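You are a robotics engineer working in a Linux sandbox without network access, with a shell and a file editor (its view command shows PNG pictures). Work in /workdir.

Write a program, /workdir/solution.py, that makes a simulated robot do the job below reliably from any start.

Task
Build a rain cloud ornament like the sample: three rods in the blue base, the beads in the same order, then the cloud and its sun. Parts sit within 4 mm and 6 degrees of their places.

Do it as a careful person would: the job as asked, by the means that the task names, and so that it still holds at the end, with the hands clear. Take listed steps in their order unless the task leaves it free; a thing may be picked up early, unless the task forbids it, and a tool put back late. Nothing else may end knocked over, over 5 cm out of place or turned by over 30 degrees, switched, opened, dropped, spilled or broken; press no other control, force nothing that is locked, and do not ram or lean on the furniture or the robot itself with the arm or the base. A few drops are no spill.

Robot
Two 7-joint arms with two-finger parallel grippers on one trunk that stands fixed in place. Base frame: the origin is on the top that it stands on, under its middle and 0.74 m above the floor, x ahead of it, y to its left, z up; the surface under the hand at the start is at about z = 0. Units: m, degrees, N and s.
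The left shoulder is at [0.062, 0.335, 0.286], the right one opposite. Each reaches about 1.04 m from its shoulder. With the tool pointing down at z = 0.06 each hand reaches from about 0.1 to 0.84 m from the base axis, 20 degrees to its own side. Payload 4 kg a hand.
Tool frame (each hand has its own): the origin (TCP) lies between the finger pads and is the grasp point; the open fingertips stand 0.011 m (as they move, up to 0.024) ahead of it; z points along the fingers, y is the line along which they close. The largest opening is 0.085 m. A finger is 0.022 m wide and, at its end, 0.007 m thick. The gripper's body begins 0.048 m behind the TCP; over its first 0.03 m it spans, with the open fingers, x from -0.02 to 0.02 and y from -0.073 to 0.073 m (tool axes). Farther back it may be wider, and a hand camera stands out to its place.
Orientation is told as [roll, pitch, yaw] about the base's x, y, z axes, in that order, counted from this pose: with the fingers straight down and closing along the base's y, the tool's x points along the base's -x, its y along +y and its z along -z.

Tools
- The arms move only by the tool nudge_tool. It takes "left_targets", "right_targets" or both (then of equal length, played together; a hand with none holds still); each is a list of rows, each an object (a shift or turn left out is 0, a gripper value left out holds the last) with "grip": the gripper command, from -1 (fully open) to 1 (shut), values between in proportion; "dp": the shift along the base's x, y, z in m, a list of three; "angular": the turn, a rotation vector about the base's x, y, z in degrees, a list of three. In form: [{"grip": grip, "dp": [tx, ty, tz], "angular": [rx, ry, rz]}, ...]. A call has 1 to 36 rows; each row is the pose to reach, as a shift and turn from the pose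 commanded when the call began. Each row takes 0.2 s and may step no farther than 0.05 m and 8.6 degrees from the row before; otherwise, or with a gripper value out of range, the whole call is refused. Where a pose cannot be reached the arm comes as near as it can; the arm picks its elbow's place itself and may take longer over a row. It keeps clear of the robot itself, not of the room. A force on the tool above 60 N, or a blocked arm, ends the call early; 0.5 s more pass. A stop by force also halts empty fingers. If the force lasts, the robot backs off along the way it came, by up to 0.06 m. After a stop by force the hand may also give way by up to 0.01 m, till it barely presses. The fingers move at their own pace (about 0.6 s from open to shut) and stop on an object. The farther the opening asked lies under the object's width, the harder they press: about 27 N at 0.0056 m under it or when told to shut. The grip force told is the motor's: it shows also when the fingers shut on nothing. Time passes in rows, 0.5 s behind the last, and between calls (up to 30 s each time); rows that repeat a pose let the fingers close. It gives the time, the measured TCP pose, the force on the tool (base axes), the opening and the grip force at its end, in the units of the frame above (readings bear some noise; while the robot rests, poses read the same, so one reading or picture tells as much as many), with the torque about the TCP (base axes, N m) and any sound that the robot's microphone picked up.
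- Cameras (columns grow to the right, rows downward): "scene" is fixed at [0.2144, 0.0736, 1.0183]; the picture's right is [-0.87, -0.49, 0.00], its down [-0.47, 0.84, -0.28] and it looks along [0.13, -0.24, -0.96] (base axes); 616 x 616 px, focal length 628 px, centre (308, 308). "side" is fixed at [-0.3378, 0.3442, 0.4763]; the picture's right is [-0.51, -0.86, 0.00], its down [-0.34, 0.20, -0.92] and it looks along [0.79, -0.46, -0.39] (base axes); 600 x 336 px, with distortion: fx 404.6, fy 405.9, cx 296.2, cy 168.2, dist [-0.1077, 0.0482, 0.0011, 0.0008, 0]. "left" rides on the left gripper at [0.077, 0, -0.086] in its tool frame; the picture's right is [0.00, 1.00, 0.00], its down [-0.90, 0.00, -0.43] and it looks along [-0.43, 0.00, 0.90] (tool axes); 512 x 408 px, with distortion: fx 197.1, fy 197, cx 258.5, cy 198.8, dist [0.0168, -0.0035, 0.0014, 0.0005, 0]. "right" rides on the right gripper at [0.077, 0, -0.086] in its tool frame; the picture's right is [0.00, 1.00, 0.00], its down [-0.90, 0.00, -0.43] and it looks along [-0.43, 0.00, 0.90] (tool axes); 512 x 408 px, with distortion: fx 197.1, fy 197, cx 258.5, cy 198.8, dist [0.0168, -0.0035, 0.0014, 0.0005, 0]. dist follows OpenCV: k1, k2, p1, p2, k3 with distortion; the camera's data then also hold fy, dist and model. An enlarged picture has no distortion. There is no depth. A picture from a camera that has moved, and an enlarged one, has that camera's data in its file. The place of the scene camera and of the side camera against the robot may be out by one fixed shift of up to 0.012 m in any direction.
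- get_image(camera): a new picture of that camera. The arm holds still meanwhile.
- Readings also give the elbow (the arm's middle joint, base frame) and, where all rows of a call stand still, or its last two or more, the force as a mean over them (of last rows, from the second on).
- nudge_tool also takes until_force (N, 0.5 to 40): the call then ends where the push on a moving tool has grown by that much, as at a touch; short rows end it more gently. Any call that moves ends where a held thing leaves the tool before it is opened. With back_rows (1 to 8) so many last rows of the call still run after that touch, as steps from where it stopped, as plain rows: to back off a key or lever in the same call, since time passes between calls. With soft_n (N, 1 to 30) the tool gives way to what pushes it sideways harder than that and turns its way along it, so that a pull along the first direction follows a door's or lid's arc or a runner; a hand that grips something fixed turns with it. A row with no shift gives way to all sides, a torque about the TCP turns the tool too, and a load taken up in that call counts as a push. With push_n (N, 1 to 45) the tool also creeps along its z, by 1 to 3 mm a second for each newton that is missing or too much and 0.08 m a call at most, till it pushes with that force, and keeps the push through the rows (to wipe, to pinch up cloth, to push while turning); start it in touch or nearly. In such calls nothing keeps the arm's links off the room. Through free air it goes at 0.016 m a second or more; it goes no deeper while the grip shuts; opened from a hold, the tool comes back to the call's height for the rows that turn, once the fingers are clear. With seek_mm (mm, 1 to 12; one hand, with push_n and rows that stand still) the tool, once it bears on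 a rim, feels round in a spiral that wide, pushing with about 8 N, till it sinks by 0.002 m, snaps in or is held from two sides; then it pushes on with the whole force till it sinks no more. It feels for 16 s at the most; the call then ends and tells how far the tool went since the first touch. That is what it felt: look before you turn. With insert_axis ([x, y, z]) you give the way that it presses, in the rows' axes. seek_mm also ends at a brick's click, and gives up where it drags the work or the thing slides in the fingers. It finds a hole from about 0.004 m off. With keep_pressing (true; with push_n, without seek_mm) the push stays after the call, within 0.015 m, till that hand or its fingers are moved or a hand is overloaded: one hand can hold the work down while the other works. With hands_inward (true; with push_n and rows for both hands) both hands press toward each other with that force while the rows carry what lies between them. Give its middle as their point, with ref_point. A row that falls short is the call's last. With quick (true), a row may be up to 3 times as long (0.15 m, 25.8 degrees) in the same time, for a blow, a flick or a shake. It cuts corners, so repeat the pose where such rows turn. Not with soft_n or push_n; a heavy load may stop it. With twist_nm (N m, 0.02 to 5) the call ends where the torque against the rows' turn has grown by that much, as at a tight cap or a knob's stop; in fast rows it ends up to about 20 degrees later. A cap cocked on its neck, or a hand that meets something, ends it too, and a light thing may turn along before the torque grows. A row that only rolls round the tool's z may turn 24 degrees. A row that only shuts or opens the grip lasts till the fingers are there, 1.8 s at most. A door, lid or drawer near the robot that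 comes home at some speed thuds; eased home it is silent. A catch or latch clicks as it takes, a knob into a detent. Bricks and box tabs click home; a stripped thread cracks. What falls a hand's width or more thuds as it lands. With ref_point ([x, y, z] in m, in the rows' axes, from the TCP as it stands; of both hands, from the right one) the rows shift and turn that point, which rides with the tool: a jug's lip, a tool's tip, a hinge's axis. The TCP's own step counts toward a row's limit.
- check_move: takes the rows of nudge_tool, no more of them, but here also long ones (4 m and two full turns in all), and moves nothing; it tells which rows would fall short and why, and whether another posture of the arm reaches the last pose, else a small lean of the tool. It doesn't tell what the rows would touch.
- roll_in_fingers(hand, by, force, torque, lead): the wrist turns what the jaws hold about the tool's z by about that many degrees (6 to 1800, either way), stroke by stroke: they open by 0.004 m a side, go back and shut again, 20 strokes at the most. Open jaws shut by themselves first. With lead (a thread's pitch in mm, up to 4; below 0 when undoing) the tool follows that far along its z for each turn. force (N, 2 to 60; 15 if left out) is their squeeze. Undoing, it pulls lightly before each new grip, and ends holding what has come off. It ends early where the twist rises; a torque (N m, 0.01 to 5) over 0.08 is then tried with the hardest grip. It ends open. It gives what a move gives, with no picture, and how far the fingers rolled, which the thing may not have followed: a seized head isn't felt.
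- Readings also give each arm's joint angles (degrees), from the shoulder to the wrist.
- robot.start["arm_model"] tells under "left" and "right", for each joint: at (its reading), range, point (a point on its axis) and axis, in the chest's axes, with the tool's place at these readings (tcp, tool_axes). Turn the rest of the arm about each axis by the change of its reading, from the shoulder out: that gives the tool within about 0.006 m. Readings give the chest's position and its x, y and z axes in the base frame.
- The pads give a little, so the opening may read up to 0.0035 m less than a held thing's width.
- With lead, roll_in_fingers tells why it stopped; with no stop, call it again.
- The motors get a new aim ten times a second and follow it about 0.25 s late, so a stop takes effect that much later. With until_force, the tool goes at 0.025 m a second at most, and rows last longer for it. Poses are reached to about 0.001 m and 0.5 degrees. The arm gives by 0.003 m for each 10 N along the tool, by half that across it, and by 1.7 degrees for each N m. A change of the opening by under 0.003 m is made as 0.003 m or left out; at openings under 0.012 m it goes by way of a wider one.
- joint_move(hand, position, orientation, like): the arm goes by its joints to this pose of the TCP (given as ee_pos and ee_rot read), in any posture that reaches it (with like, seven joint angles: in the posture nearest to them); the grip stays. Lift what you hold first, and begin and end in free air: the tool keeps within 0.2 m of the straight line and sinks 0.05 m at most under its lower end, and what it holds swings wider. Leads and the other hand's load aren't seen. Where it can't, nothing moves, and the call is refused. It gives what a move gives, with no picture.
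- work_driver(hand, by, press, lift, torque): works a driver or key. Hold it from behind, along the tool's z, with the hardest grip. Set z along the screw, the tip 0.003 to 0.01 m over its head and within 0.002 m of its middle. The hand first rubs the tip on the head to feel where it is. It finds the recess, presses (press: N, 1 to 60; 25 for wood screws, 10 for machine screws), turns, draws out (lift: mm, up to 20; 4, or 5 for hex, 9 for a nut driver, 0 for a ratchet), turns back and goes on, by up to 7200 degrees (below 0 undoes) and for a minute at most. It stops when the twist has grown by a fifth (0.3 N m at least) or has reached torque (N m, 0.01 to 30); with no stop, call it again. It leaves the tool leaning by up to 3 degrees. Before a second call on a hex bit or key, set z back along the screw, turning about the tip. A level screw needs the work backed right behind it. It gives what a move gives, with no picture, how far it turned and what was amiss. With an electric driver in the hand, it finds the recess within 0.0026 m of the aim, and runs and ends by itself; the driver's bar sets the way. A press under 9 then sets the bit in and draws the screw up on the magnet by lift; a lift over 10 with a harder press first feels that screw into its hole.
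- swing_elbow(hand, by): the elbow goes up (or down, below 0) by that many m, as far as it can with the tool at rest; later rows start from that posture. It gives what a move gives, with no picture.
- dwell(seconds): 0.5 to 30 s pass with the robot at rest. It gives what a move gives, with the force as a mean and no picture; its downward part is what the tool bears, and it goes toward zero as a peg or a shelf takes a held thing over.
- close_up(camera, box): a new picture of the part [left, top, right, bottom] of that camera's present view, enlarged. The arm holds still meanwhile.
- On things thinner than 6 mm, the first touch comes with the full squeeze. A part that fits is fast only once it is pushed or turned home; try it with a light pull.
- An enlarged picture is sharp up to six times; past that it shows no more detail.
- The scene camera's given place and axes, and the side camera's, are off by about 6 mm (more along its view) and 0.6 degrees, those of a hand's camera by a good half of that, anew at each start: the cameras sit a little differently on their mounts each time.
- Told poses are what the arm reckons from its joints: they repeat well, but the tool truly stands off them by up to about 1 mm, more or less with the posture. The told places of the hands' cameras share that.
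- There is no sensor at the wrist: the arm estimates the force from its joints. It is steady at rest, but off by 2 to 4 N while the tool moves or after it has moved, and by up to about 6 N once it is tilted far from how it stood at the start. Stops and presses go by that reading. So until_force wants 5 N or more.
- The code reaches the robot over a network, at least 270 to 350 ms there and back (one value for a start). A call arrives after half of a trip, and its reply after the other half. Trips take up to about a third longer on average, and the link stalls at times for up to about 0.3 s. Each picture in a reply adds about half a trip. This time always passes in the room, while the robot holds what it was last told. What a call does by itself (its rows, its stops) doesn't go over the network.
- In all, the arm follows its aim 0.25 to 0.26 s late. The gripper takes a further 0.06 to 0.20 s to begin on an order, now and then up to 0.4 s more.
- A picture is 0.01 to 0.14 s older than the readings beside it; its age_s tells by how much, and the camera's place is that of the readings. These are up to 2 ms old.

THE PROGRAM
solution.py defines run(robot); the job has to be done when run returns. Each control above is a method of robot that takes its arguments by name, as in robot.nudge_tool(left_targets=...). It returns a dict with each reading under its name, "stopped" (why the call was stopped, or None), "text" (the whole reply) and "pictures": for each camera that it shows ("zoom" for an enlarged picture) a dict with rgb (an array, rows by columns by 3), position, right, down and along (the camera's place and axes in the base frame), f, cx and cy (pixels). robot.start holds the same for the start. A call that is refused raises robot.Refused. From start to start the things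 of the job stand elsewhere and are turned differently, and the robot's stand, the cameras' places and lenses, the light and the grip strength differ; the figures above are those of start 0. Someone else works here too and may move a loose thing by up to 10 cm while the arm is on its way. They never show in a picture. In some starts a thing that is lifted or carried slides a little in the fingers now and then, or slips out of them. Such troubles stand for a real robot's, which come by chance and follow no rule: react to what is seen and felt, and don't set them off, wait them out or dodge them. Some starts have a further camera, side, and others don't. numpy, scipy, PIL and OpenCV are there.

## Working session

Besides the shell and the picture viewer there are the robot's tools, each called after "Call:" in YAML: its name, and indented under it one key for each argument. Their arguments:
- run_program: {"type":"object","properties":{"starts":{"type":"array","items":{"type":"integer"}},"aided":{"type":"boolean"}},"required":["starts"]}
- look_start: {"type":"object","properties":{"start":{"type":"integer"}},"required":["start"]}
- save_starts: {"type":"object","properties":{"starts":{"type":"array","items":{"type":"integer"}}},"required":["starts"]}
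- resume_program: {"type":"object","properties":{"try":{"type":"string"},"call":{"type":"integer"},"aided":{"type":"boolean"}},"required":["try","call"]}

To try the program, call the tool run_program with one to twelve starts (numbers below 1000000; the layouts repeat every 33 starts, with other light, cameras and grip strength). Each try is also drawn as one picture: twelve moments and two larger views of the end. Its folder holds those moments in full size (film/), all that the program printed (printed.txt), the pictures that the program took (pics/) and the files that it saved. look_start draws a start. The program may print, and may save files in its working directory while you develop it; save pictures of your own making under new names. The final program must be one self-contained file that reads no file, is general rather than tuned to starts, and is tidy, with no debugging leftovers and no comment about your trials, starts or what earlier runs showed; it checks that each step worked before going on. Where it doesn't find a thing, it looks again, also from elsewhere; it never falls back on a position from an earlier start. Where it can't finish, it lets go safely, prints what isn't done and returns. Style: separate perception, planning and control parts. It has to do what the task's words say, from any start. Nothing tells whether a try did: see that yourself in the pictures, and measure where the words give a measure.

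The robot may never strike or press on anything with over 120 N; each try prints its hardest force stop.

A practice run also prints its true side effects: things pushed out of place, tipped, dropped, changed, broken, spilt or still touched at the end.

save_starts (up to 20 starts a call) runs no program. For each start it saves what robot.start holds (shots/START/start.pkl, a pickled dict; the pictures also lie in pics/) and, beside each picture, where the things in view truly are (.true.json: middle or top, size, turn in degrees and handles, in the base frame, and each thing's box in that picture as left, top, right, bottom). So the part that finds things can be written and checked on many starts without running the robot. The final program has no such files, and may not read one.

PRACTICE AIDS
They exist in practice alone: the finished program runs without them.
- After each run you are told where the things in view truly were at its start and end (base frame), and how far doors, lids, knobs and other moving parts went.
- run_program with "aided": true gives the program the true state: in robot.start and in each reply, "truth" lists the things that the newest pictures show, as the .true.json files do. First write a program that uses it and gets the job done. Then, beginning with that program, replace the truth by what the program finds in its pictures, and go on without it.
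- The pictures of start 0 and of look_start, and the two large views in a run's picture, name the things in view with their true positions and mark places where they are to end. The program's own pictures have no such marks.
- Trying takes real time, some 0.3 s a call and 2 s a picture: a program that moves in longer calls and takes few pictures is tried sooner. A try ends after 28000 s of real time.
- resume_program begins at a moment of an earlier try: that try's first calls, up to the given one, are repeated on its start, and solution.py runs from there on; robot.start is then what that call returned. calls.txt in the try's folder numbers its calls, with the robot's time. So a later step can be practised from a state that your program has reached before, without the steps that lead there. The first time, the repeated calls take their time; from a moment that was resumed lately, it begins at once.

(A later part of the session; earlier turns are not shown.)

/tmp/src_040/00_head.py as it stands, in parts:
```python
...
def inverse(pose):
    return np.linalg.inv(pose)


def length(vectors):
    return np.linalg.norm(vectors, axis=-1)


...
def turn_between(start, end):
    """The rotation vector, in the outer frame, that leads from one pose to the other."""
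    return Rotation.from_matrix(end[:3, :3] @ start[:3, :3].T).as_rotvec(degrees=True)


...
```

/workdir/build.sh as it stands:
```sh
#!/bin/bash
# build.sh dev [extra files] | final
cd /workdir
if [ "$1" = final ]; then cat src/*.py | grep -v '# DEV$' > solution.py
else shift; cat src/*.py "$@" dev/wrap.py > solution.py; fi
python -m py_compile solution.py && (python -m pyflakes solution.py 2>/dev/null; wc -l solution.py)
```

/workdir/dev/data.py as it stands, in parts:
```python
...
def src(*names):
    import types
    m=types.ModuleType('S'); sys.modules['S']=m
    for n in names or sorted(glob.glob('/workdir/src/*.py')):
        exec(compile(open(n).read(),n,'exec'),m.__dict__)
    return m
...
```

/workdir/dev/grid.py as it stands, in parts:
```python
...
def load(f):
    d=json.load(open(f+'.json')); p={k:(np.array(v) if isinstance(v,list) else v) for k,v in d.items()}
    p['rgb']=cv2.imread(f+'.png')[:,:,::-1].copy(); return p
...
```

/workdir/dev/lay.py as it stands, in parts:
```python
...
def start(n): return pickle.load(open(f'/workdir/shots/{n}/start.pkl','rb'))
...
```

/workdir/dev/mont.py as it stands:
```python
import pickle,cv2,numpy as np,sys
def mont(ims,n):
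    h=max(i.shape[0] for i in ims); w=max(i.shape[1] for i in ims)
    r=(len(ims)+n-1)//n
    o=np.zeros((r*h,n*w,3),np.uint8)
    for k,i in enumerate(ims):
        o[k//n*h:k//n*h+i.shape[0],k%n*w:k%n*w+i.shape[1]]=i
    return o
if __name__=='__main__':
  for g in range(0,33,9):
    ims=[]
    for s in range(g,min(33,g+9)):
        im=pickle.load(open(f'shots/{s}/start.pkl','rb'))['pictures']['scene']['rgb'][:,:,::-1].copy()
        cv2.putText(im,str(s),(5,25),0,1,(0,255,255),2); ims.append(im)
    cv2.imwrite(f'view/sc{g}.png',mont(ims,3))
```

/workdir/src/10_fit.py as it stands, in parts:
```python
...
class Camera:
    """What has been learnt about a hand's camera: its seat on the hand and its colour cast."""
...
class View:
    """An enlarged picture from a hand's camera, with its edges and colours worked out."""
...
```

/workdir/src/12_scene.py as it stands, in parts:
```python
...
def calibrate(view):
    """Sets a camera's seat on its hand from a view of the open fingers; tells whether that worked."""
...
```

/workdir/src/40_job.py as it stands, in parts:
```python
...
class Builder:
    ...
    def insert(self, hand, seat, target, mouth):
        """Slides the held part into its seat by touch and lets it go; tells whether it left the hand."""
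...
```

Call:
save_starts:
  starts: [1020,1021,1022,1023,1024,1025,1026,1027,1028,1029,1030,1031,1032,1033,1034,1035,1036,1037,1038,1039]

```text
shots/1020: start.pkl, pics/000_scene.true.json, pics/000_right.true.json, pics/000_left.true.json, pics/000_side.true.json
shots/1021: start.pkl, pics/000_scene.true.json, pics/000_right.true.json, pics/000_left.true.json, pics/000_side.true.json
shots/1022: start.pkl, pics/000_scene.true.json, pics/000_right.true.json, pics/000_left.true.json, pics/000_side.true.json
shots/1023: start.pkl, pics/000_scene.true.json, pics/000_right.true.json, pics/000_left.true.json, pics/000_side.true.json
shots/1024: start.pkl, pics/000_scene.true.json, pics/000_right.true.json, pics/000_left.true.json, pics/000_side.true.json
shots/1025: start.pkl, pics/000_scene.true.json, pics/000_right.true.json, pics/000_left.true.json, pics/000_side.true.json
shots/1026: start.pkl, pics/000_scene.true.json, pics/000_right.true.json, pics/000_left.true.json, pics/000_side.true.json
shots/1027: start.pkl, pics/000_scene.true.json, pics/000_right.true.json, pics/000_left.true.json, pics/000_side.true.json
shots/1028: start.pkl, pics/000_scene.true.json, pics/000_right.true.json, pics/000_left.true.json, pics/000_side.true.json
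shots/1029: start.pkl, pics/000_scene.true.json, pics/000_right.true.json, pics/000_left.true.json, pics/000_side.true.json
shots/1030: start.pkl, pics/000_scene.true.json, pics/000_right.true.json, pics/000_left.true.json, pics/000_side.true.json
shots/1031: start.pkl, pics/000_scene.true.json, pics/000_right.true.json, pics/000_left.true.json, pics/000_side.true.json
shots/1032: start.pkl, pics/000_scene.true.json, pics/000_right.true.json, pics/000_left.true.json, pics/000_side.true.json
shots/1033: start.pkl, pics/000_scene.true.json, pics/000_right.true.json, pics/000_left.true.json, pics/000_side.true.json
shots/1034: start.pkl, pics/000_scene.true.json, pics/000_right.true.json, pics/000_left.true.json, pics/000_side.true.json
shots/1035: start.pkl, pics/000_scene.true.json, pics/000_right.true.json, pics/000_left.true.json, pics/000_side.true.json
shots/1036: start.pkl, pics/000_scene.true.json, pics/000_right.true.json, pics/000_left.true.json, pics/000_side.true.json
shots/1037: start.pkl, pics/000_scene.true.json, pics/000_right.true.json, pics/000_left.true.json, pics/000_side.true.json
shots/1038: start.pkl, pics/000_scene.true.json, pics/000_right.true.json, pics/000_left.true.json, pics/000_side.true.json
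shots/1039: start.pkl, pics/000_scene.true.json, pics/000_right.true.json, pics/000_left.true.json, pics/000_side.true.json
```

Call:
save_starts:
  starts: [1040,1041,1042,1043,1044,1045,1046,1047,1048,1049,1050,1051,1052,1053,1054,1055,1056,1057,1058,1059]

```text
shots/1040: start.pkl, pics/000_scene.true.json, pics/000_right.true.json, pics/000_left.true.json, pics/000_side.true.json
shots/1041: start.pkl, pics/000_scene.true.json, pics/000_right.true.json, pics/000_left.true.json, pics/000_side.true.json
shots/1042: start.pkl, pics/000_scene.true.json, pics/000_right.true.json, pics/000_left.true.json, pics/000_side.true.json
shots/1043: start.pkl, pics/000_scene.true.json, pics/000_right.true.json, pics/000_left.true.json, pics/000_side.true.json
shots/1044: start.pkl, pics/000_scene.true.json, pics/000_right.true.json, pics/000_left.true.json, pics/000_side.true.json
shots/1045: start.pkl, pics/000_scene.true.json, pics/000_right.true.json, pics/000_left.true.json, pics/000_side.true.json
shots/1046: start.pkl, pics/000_scene.true.json, pics/000_right.true.json, pics/000_left.true.json, pics/000_side.true.json
shots/1047: start.pkl, pics/000_scene.true.json, pics/000_right.true.json, pics/000_left.true.json, pics/000_side.true.json
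shots/1048: start.pkl, pics/000_scene.true.json, pics/000_right.true.json, pics/000_left.true.json, pics/000_side.true.json
shots/1049: start.pkl, pics/000_scene.true.json, pics/000_right.true.json, pics/000_left.true.json, pics/000_side.true.json
shots/1050: start.pkl, pics/000_scene.true.json, pics/000_right.true.json, pics/000_left.true.json, pics/000_side.true.json
shots/1051: start.pkl, pics/000_scene.true.json, pics/000_right.true.json, pics/000_left.true.json, pics/000_side.true.json
shots/1052: start.pkl, pics/000_scene.true.json, pics/000_right.true.json, pics/000_left.true.json, pics/000_side.true.json
shots/1053: start.pkl, pics/000_scene.true.json, pics/000_right.true.json, pics/000_left.true.json, pics/000_side.true.json
shots/1054: start.pkl, pics/000_scene.true.json, pics/000_right.true.json, pics/000_left.true.json, pics/000_side.true.json
shots/1055: start.pkl, pics/000_scene.true.json, pics/000_right.true.json, pics/000_left.true.json, pics/000_side.true.json
shots/1056: start.pkl, pics/000_scene.true.json, pics/000_right.true.json, pics/000_left.true.json, pics/000_side.true.json
shots/1057: start.pkl, pics/000_scene.true.json, pics/000_right.true.json, pics/000_left.true.json, pics/000_side.true.json
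shots/1058: start.pkl, pics/000_scene.true.json, pics/000_right.true.json, pics/000_left.true.json, pics/000_side.true.json
shots/1059: start.pkl, pics/000_scene.true.json, pics/000_right.true.json, pics/000_left.true.json, pics/000_side.true.json
```

Call:
save_starts:
  starts: [1060,1061,1062,1063,1064,1065,1066,1067,1068,1069,1070,1071,1072,1073,1074,1075,1076,1077,1078,1079]

```text
shots/1060: start.pkl, pics/000_scene.true.json, pics/000_right.true.json, pics/000_left.true.json, pics/000_side.true.json
shots/1061: start.pkl, pics/000_scene.true.json, pics/000_right.true.json, pics/000_left.true.json, pics/000_side.true.json
shots/1062: start.pkl, pics/000_scene.true.json, pics/000_right.true.json, pics/000_left.true.json, pics/000_side.true.json
shots/1063: start.pkl, pics/000_scene.true.json, pics/000_right.true.json, pics/000_left.true.json, pics/000_side.true.json
shots/1064: start.pkl, pics/000_scene.true.json, pics/000_right.true.json, pics/000_left.true.json, pics/000_side.true.json
shots/1065: start.pkl, pics/000_scene.true.json, pics/000_right.true.json, pics/000_left.true.json, pics/000_side.true.json
shots/1066: start.pkl, pics/000_scene.true.json, pics/000_right.true.json, pics/000_left.true.json, pics/000_side.true.json
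shots/1067: start.pkl, pics/000_scene.true.json, pics/000_right.true.json, pics/000_left.true.json, pics/000_side.true.json
shots/1068: start.pkl, pics/000_scene.true.json, pics/000_right.true.json, pics/000_left.true.json, pics/000_side.true.json
shots/1069: start.pkl, pics/000_scene.true.json, pics/000_right.true.json, pics/000_left.true.json, pics/000_side.true.json
shots/1070: start.pkl, pics/000_scene.true.json, pics/000_right.true.json, pics/000_left.true.json, pics/000_side.true.json
shots/1071: start.pkl, pics/000_scene.true.json, pics/000_right.true.json, pics/000_left.true.json, pics/000_side.true.json
shots/1072: start.pkl, pics/000_scene.true.json, pics/000_right.true.json, pics/000_left.true.json, pics/000_side.true.json
shots/1073: start.pkl, pics/000_scene.true.json, pics/000_right.true.json, pics/000_left.true.json, pics/000_side.true.json
shots/1074: start.pkl, pics/000_scene.true.json, pics/000_right.true.json, pics/000_left.true.json, pics/000_side.true.json
shots/1075: start.pkl, pics/000_scene.true.json, pics/000_right.true.json, pics/000_left.true.json, pics/000_side.true.json
shots/1076: start.pkl, pics/000_scene.true.json, pics/000_right.true.json, pics/000_left.true.json, pics/000_side.true.json
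shots/1077: start.pkl, pics/000_scene.true.json, pics/000_right.true.json, pics/000_left.true.json, pics/000_side.true.json
shots/1078: start.pkl, pics/000_scene.true.json, pics/000_right.true.json, pics/000_left.true.json, pics/000_side.true.json
shots/1079: start.pkl, pics/000_scene.true.json, pics/000_right.true.json, pics/000_left.true.json, pics/000_side.true.json
```

Call:
save_starts:
  starts: [1080,1081,1082,1083,1084,1085,1086,1087,1088,1089,1090,1091,1092,1093,1094,1095,1096,1097,1098,1099]

```text
shots/1080: start.pkl, pics/000_scene.true.json, pics/000_right.true.json, pics/000_left.true.json, pics/000_side.true.json
shots/1081: start.pkl, pics/000_scene.true.json, pics/000_right.true.json, pics/000_left.true.json, pics/000_side.true.json
shots/1082: start.pkl, pics/000_scene.true.json, pics/000_right.true.json, pics/000_left.true.json, pics/000_side.true.json
shots/1083: start.pkl, pics/000_scene.true.json, pics/000_right.true.json, pics/000_left.true.json, pics/000_side.true.json
shots/1084: start.pkl, pics/000_scene.true.json, pics/000_right.true.json, pics/000_left.true.json, pics/000_side.true.json
shots/1085: start.pkl, pics/000_scene.true.json, pics/000_right.true.json, pics/000_left.true.json, pics/000_side.true.json
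shots/1086: start.pkl, pics/000_scene.true.json, pics/000_right.true.json, pics/000_left.true.json, pics/000_side.true.json
shots/1087: start.pkl, pics/000_scene.true.json, pics/000_right.true.json, pics/000_left.true.json, pics/000_side.true.json
shots/1088: start.pkl, pics/000_scene.true.json, pics/000_right.true.json, pics/000_left.true.json, pics/000_side.true.json
shots/1089: start.pkl, pics/000_scene.true.json, pics/000_right.true.json, pics/000_left.true.json, pics/000_side.true.json
shots/1090: start.pkl, pics/000_scene.true.json, pics/000_right.true.json, pics/000_left.true.json, pics/000_side.true.json
shots/1091: start.pkl, pics/000_scene.true.json, pics/000_right.true.json, pics/000_left.true.json, pics/000_side.true.json
shots/1092: start.pkl, pics/000_scene.true.json, pics/000_right.true.json, pics/000_left.true.json, pics/000_side.true.json
shots/1093: start.pkl, pics/000_scene.true.json, pics/000_right.true.json, pics/000_left.true.json, pics/000_side.true.json
shots/1094: start.pkl, pics/000_scene.true.json, pics/000_right.true.json, pics/000_left.true.json, pics/000_side.true.json
shots/1095: start.pkl, pics/000_scene.true.json, pics/000_right.true.json, pics/000_left.true.json, pics/000_side.true.json
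shots/1096: start.pkl, pics/000_scene.true.json, pics/000_right.true.json, pics/000_left.true.json, pics/000_side.true.json
shots/1097: start.pkl, pics/000_scene.true.json, pics/000_right.true.json, pics/000_left.true.json, pics/000_side.true.json
shots/1098: start.pkl, pics/000_scene.true.json, pics/000_right.true.json, pics/000_left.true.json, pics/000_side.true.json
shots/1099: start.pkl, pics/000_scene.true.json, pics/000_right.true.json, pics/000_left.true.json, pics/000_side.true.json
```

Call:
save_starts:
  starts: [1100,1101,1102,1103,1104,1105,1106,1107,1108,1109,1110,1111,1112,1113,1114,1115,1116,1117,1118,1119]

```text
shots/1100: start.pkl, pics/000_scene.true.json, pics/000_right.true.json, pics/000_left.true.json, pics/000_side.true.json
shots/1101: start.pkl, pics/000_scene.true.json, pics/000_right.true.json, pics/000_left.true.json, pics/000_side.true.json
shots/1102: start.pkl, pics/000_scene.true.json, pics/000_right.true.json, pics/000_left.true.json, pics/000_side.true.json
shots/1103: start.pkl, pics/000_scene.true.json, pics/000_right.true.json, pics/000_left.true.json, pics/000_side.true.json
shots/1104: start.pkl, pics/000_scene.true.json, pics/000_right.true.json, pics/000_left.true.json, pics/000_side.true.json
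shots/1105: start.pkl, pics/000_scene.true.json, pics/000_right.true.json, pics/000_left.true.json, pics/000_side.true.json
shots/1106: start.pkl, pics/000_scene.true.json, pics/000_right.true.json, pics/000_left.true.json, pics/000_side.true.json
shots/1107: start.pkl, pics/000_scene.true.json, pics/000_right.true.json, pics/000_left.true.json, pics/000_side.true.json
shots/1108: start.pkl, pics/000_scene.true.json, pics/000_right.true.json, pics/000_left.true.json, pics/000_side.true.json
shots/1109: start.pkl, pics/000_scene.true.json, pics/000_right.true.json, pics/000_left.true.json, pics/000_side.true.json
shots/1110: start.pkl, pics/000_scene.true.json, pics/000_right.true.json, pics/000_left.true.json, pics/000_side.true.json
shots/1111: start.pkl, pics/000_scene.true.json, pics/000_right.true.json, pics/000_left.true.json, pics/000_side.true.json
shots/1112: start.pkl, pics/000_scene.true.json, pics/000_right.true.json, pics/000_left.true.json, pics/000_side.true.json
shots/1113: start.pkl, pics/000_scene.true.json, pics/000_right.true.json, pics/000_left.true.json, pics/000_side.true.json
shots/1114: start.pkl, pics/000_scene.true.json, pics/000_right.true.json, pics/000_left.true.json, pics/000_side.true.json
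shots/1115: start.pkl, pics/000_scene.true.json, pics/000_right.true.json, pics/000_left.true.json, pics/000_side.true.json
shots/1116: start.pkl, pics/000_scene.true.json, pics/000_right.true.json, pics/000_left.true.json, pics/000_side.true.json
shots/1117: start.pkl, pics/000_scene.true.json, pics/000_right.true.json, pics/000_left.true.json, pics/000_side.true.json
shots/1118: start.pkl, pics/000_scene.true.json, pics/000_right.true.json, pics/000_left.true.json, pics/000_side.true.json
shots/1119: start.pkl, pics/000_scene.true.json, pics/000_right.true.json, pics/000_left.true.json, pics/000_side.true.json
```

Call:
save_starts:
  starts: [1120,1121,1122,1123,1124,1125,1126,1127,1128,1129,1130,1131,1132,1133,1134,1135,1136,1137,1138,1139]

```text
shots/1120: start.pkl, pics/000_scene.true.json, pics/000_right.true.json, pics/000_left.true.json, pics/000_side.true.json
shots/1121: start.pkl, pics/000_scene.true.json, pics/000_right.true.json, pics/000_left.true.json, pics/000_side.true.json
shots/1122: start.pkl, pics/000_scene.true.json, pics/000_right.true.json, pics/000_left.true.json, pics/000_side.true.json
shots/1123: start.pkl, pics/000_scene.true.json, pics/000_right.true.json, pics/000_left.true.json, pics/000_side.true.json
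shots/1124: start.pkl, pics/000_scene.true.json, pics/000_right.true.json, pics/000_left.true.json, pics/000_side.true.json
shots/1125: start.pkl, pics/000_scene.true.json, pics/000_right.true.json, pics/000_left.true.json, pics/000_side.true.json
shots/1126: start.pkl, pics/000_scene.true.json, pics/000_right.true.json, pics/000_left.true.json, pics/000_side.true.json
shots/1127: start.pkl, pics/000_scene.true.json, pics/000_right.true.json, pics/000_left.true.json, pics/000_side.true.json
shots/1128: start.pkl, pics/000_scene.true.json, pics/000_right.true.json, pics/000_left.true.json, pics/000_side.true.json
shots/1129: start.pkl, pics/000_scene.true.json, pics/000_right.true.json, pics/000_left.true.json, pics/000_side.true.json
shots/1130: start.pkl, pics/000_scene.true.json, pics/000_right.true.json, pics/000_left.true.json, pics/000_side.true.json
shots/1131: start.pkl, pics/000_scene.true.json, pics/000_right.true.json, pics/000_left.true.json, pics/000_side.true.json
shots/1132: start.pkl, pics/000_scene.true.json, pics/000_right.true.json, pics/000_left.true.json, pics/000_side.true.json
shots/1133: start.pkl, pics/000_scene.true.json, pics/000_right.true.json, pics/000_left.true.json, pics/000_side.true.json
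shots/1134: start.pkl, pics/000_scene.true.json, pics/000_right.true.json, pics/000_left.true.json, pics/000_side.true.json
shots/1135: start.pkl, pics/000_scene.true.json, pics/000_right.true.json, pics/000_left.true.json, pics/000_side.true.json
shots/1136: start.pkl, pics/000_scene.true.json, pics/000_right.true.json, pics/000_left.true.json, pics/000_side.true.json
shots/1137: start.pkl, pics/000_scene.true.json, pics/000_right.true.json, pics/000_left.true.json, pics/000_side.true.json
shots/1138: start.pkl, pics/000_scene.true.json, pics/000_right.true.json, pics/000_left.true.json, pics/000_side.true.json
shots/1139: start.pkl, pics/000_scene.true.json, pics/000_right.true.json, pics/000_left.true.json, pics/000_side.true.json
```

Call:
save_starts:
  starts: [1140,1141,1142,1143,1144,1145,1146,1147,1148,1149,1150,1151,1152,1153,1154,1155,1156,1157,1158,1159]

```text
shots/1140: start.pkl, pics/000_scene.true.json, pics/000_right.true.json, pics/000_left.true.json, pics/000_side.true.json
shots/1141: start.pkl, pics/000_scene.true.json, pics/000_right.true.json, pics/000_left.true.json, pics/000_side.true.json
shots/1142: start.pkl, pics/000_scene.true.json, pics/000_right.true.json, pics/000_left.true.json, pics/000_side.true.json
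shots/1143: start.pkl, pics/000_scene.true.json, pics/000_right.true.json, pics/000_left.true.json, pics/000_side.true.json
shots/1144: start.pkl, pics/000_scene.true.json, pics/000_right.true.json, pics/000_left.true.json, pics/000_side.true.json
shots/1145: start.pkl, pics/000_scene.true.json, pics/000_right.true.json, pics/000_left.true.json, pics/000_side.true.json
shots/1146: start.pkl, pics/000_scene.true.json, pics/000_right.true.json, pics/000_left.true.json, pics/000_side.true.json
shots/1147: start.pkl, pics/000_scene.true.json, pics/000_right.true.json, pics/000_left.true.json, pics/000_side.true.json
shots/1148: start.pkl, pics/000_scene.true.json, pics/000_right.true.json, pics/000_left.true.json, pics/000_side.true.json
shots/1149: start.pkl, pics/000_scene.true.json, pics/000_right.true.json, pics/000_left.true.json, pics/000_side.true.json
shots/1150: start.pkl, pics/000_scene.true.json, pics/000_right.true.json, pics/000_left.true.json, pics/000_side.true.json
shots/1151: start.pkl, pics/000_scene.true.json, pics/000_right.true.json, pics/000_left.true.json, pics/000_side.true.json
shots/1152: start.pkl, pics/000_scene.true.json, pics/000_right.true.json, pics/000_left.true.json, pics/000_side.true.json
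shots/1153: start.pkl, pics/000_scene.true.json, pics/000_right.true.json, pics/000_left.true.json, pics/000_side.true.json
shots/1154: start.pkl, pics/000_scene.true.json, pics/000_right.true.json, pics/000_left.true.json, pics/000_side.true.json
shots/1155: start.pkl, pics/000_scene.true.json, pics/000_right.true.json, pics/000_left.true.json, pics/000_side.true.json
shots/1156: start.pkl, pics/000_scene.true.json, pics/000_right.true.json, pics/000_left.true.json, pics/000_side.true.json
shots/1157: start.pkl, pics/000_scene.true.json, pics/000_right.true.json, pics/000_left.true.json, pics/000_side.true.json
shots/1158: start.pkl, pics/000_scene.true.json, pics/000_right.true.json, pics/000_left.true.json, pics/000_side.true.json
shots/1159: start.pkl, pics/000_scene.true.json, pics/000_right.true.json, pics/000_left.true.json, pics/000_side.true.json
```

Call:
save_starts:
  starts: [1160,1161,1162,1163,1164,1165,1166,1167,1168,1169,1170,1171,1172,1173,1174,1175,1176,1177,1178,1179]

```text
shots/1160: start.pkl, pics/000_scene.true.json, pics/000_right.true.json, pics/000_left.true.json, pics/000_side.true.json
shots/1161: start.pkl, pics/000_scene.true.json, pics/000_right.true.json, pics/000_left.true.json, pics/000_side.true.json
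shots/1162: start.pkl, pics/000_scene.true.json, pics/000_right.true.json, pics/000_left.true.json, pics/000_side.true.json
shots/1163: start.pkl, pics/000_scene.true.json, pics/000_right.true.json, pics/000_left.true.json, pics/000_side.true.json
shots/1164: start.pkl, pics/000_scene.true.json, pics/000_right.true.json, pics/000_left.true.json, pics/000_side.true.json
shots/1165: start.pkl, pics/000_scene.true.json, pics/000_right.true.json, pics/000_left.true.json, pics/000_side.true.json
shots/1166: start.pkl, pics/000_scene.true.json, pics/000_right.true.json, pics/000_left.true.json, pics/000_side.true.json
shots/1167: start.pkl, pics/000_scene.true.json, pics/000_right.true.json, pics/000_left.true.json, pics/000_side.true.json
shots/1168: start.pkl, pics/000_scene.true.json, pics/000_right.true.json, pics/000_left.true.json, pics/000_side.true.json
shots/1169: start.pkl, pics/000_scene.true.json, pics/000_right.true.json, pics/000_left.true.json, pics/000_side.true.json
shots/1170: start.pkl, pics/000_scene.true.json, pics/000_right.true.json, pics/000_left.true.json, pics/000_side.true.json
shots/1171: start.pkl, pics/000_scene.true.json, pics/000_right.true.json, pics/000_left.true.json, pics/000_side.true.json
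shots/1172: start.pkl, pics/000_scene.true.json, pics/000_right.true.json, pics/000_left.true.json, pics/000_side.true.json
shots/1173: start.pkl, pics/000_scene.true.json, pics/000_right.true.json, pics/000_left.true.json, pics/000_side.true.json
shots/1174: start.pkl, pics/000_scene.true.json, pics/000_right.true.json, pics/000_left.true.json, pics/000_side.true.json
shots/1175: start.pkl, pics/000_scene.true.json, pics/000_right.true.json, pics/000_left.true.json, pics/000_side.true.json
shots/1176: start.pkl, pics/000_scene.true.json, pics/000_right.true.json, pics/000_left.true.json, pics/000_side.true.json
shots/1177: start.pkl, pics/000_scene.true.json, pics/000_right.true.json, pics/000_left.true.json, pics/000_side.true.json
shots/1178: start.pkl, pics/000_scene.true.json, pics/000_right.true.json, pics/000_left.true.json, pics/000_side.true.json
shots/1179: start.pkl, pics/000_scene.true.json, pics/000_right.true.json, pics/000_left.true.json, pics/000_side.true.json
```

Call:
save_starts:
  starts: [1180,1181,1182,1183,1184,1185,1186,1187,1188,1189,1190,1191,1192,1193,1194,1195,1196,1197,1198,1199]

```text
shots/1180: start.pkl, pics/000_scene.true.json, pics/000_right.true.json, pics/000_left.true.json, pics/000_side.true.json
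shots/1181: start.pkl, pics/000_scene.true.json, pics/000_right.true.json, pics/000_left.true.json, pics/000_side.true.json
shots/1182: start.pkl, pics/000_scene.true.json, pics/000_right.true.json, pics/000_left.true.json, pics/000_side.true.json
shots/1183: start.pkl, pics/000_scene.true.json, pics/000_right.true.json, pics/000_left.true.json, pics/000_side.true.json
shots/1184: start.pkl, pics/000_scene.true.json, pics/000_right.true.json, pics/000_left.true.json, pics/000_side.true.json
shots/1185: start.pkl, pics/000_scene.true.json, pics/000_right.true.json, pics/000_left.true.json, pics/000_side.true.json
shots/1186: start.pkl, pics/000_scene.true.json, pics/000_right.true.json, pics/000_left.true.json, pics/000_side.true.json
shots/1187: start.pkl, pics/000_scene.true.json, pics/000_right.true.json, pics/000_left.true.json, pics/000_side.true.json
shots/1188: start.pkl, pics/000_scene.true.json, pics/000_right.true.json, pics/000_left.true.json, pics/000_side.true.json
shots/1189: start.pkl, pics/000_scene.true.json, pics/000_right.true.json, pics/000_left.true.json, pics/000_side.true.json
shots/1190: start.pkl, pics/000_scene.true.json, pics/000_right.true.json, pics/000_left.true.json, pics/000_side.true.json
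shots/1191: start.pkl, pics/000_scene.true.json, pics/000_right.true.json, pics/000_left.true.json, pics/000_side.true.json
shots/1192: start.pkl, pics/000_scene.true.json, pics/000_right.true.json, pics/000_left.true.json, pics/000_side.true.json
shots/1193: start.pkl, pics/000_scene.true.json, pics/000_right.true.json, pics/000_left.true.json, pics/000_side.true.json
shots/1194: start.pkl, pics/000_scene.true.json, pics/000_right.true.json, pics/000_left.true.json, pics/000_side.true.json
shots/1195: start.pkl, pics/000_scene.true.json, pics/000_right.true.json, pics/000_left.true.json, pics/000_side.true.json
shots/1196: start.pkl, pics/000_scene.true.json, pics/000_right.true.json, pics/000_left.true.json, pics/000_side.true.json
shots/1197: start.pkl, pics/000_scene.true.json, pics/000_right.true.json, pics/000_left.true.json, pics/000_side.true.json
shots/1198: start.pkl, pics/000_scene.true.json, pics/000_right.true.json, pics/000_left.true.json, pics/000_side.true.json
shots/1199: start.pkl, pics/000_scene.true.json, pics/000_right.true.json, pics/000_left.true.json, pics/000_side.true.json
```

```bash
cd /workdir && cat > dev/extremes.py <<'E'
import sys; sys.path.insert(0,'/workdir/dev')
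from data import *
S=src(); rows=[]
for s in range(int(sys.argv[1]),int(sys.argv[2])):
    st=pickle.load(open(f'shots/{s}/start.pkl','rb'))
    for h in ('left','right'):
        p=dict(st['pictures'][h]); raw=p['rgb']; K=np.array([[p['f'],0,p['cx']-.5],[0,p.get('fy',p['f']),p['cy']-.5],[0,0,1]])
        K2=np.array([[p['f']*1.6,0,p['cx']*1.6-.5],[0,p['f']*1.6,p['cy']*1.6-.5],[0,0,1]]); H,W=raw.shape[:2]
        m=cv2.initUndistortRectifyMap(K,np.array(p.get('dist',[0]*5),float),None,K2,(int(W*1.6),int(H*1.6)),cv2.CV_32FC1)
        q=dict(p,rgb=cv2.remap(raw,*m,cv2.INTER_CUBIC),f=p['f']*1.6,cx=p['cx']*1.6,cy=p['cy']*1.6)
        v=S.View(q,S.Camera(S.MOUNT,np.zeros(3)),.085,st[h+'_ee_pos']); ok=S.calibrate(v); rel=S.inverse(S.MOUNT)@v.camera.mount
        top=raw[:200].astype(np.float32); L=np.log(top+8)
        g=top.mean(2); noise=np.median(np.abs(g-cv2.blur(g,(3,3))))
        b=raw[230:].astype(np.float32).mean(2); gr=lambda x:np.percentile(np.hypot(*np.gradient(x)),99.5)
        rows.append((s,h=='right',ok,*rel[:3,3]*1000,S.length(S.turn_between(np.eye(4),rel)),np.median(g),np.median(L[...,0]-L[...,2]),np.median(L[...,1]-(L[...,0]+L[...,2])/2),noise,gr(b)/gr(cv2.GaussianBlur(b,(0,0),2)),p['f'],W,st[h+'_grip_width']*1000,st[h+'_ee_pos'][2],st['chest position'][2]))
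np.save(sys.argv[3],np.array(rows,float))
E
(timeout 560 python dev/extremes.py 1000 1100 /tmp/e1.npy & timeout 560 python dev/extremes.py 1100 1200 /tmp/e2.npy; wait)
python - <<'E'
import numpy as np
A=np.r_[np.load('/tmp/e1.npy'),np.load('/tmp/e2.npy')]
print('calibrated',int(A[:,2].sum()),'of',len(A),A[A[:,2]==0][:,:2].astype(int).tolist())
for k,n in enumerate('mx my mz deg bright warm green noise sharp f W open z chest'.split(),3):
    o=np.argsort(A[:,k]); f=lambda I:' '.join(f"{int(A[i,0])}{'lr'[int(A[i,1])]}:{A[i,k]:.2f}" for i in I)
    print(n,'| low',f(o[:3]),'| med %.2f'%np.median(A[:,k]),'| high',f(o[-3:]))
E
```

```text
calibrated 400 of 400 []
mx | low 1019l:-5.63 1044l:-4.97 1160l:-4.63 | med 0.02 | high 1123l:4.74 1013r:4.75 1188r:5.20
my | low 1024r:-6.26 1055l:-5.51 1018r:-5.29 | med 0.27 | high 1043l:4.33 1146l:4.35 1132l:4.39
mz | low 1142r:-8.48 1090r:-8.43 1047l:-8.40 | med 0.03 | high 1060r:10.97 1024l:11.60 1194l:12.82
deg | low 1094l:0.02 1102l:0.04 1028l:0.05 | med 0.29 | high 1035r:0.65 1090l:0.68 1000l:0.71
bright | low 1091l:102.67 1160r:116.33 1142l:120.33 | med 150.00 | high 1145l:197.00 1154l:199.67 1088l:202.67
warm | low 1082l:-0.16 1131l:-0.14 1037r:-0.10 | med 0.05 | high 1052l:0.19 1107r:0.20 1006l:0.21
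green | low 1075l:-0.01 1192r:-0.01 1125l:-0.01 | med 0.01 | high 1034r:0.04 1082l:0.04 1071r:0.04
noise | low 1048r:0.37 1138l:0.37 1086r:0.37 | med 0.67 | high 1011l:1.37 1058r:1.37 1136r:1.37
sharp | low 1059r:1.74 1085l:1.79 1011r:1.84 | med 2.52 | high 1124l:3.33 1040r:3.33 1117l:3.36
f | low 1000l:197.10 1000r:197.10 1001l:197.10 | med 197.10 | high 1198r:197.10 1199l:197.10 1199r:197.10
W | low 1000l:512.00 1000r:512.00 1001l:512.00 | med 512.00 | high 1198r:512.00 1199l:512.00 1199r:512.00
open | low 1199r:85.00 1199l:85.00 1001l:85.00 | med 85.20 | high 1002l:85.30 1000r:85.30 1000l:85.30
z | low 1106r:0.25 1122l:0.25 1051l:0.25 | med 0.30 | high 1068r:0.36 1161l:0.36 1013l:0.36
chest | low 1143r:0.29 1143l:0.29 1195l:0.29 | med 0.29 | high 1067r:0.29 1001l:0.29 1001r:0.29
```

```bash
cd /workdir && ./build.sh final && cmp solution.py /tmp/final_046.py && ./build.sh dev
```

```text
2364 solution.py
2421 solution.py
```

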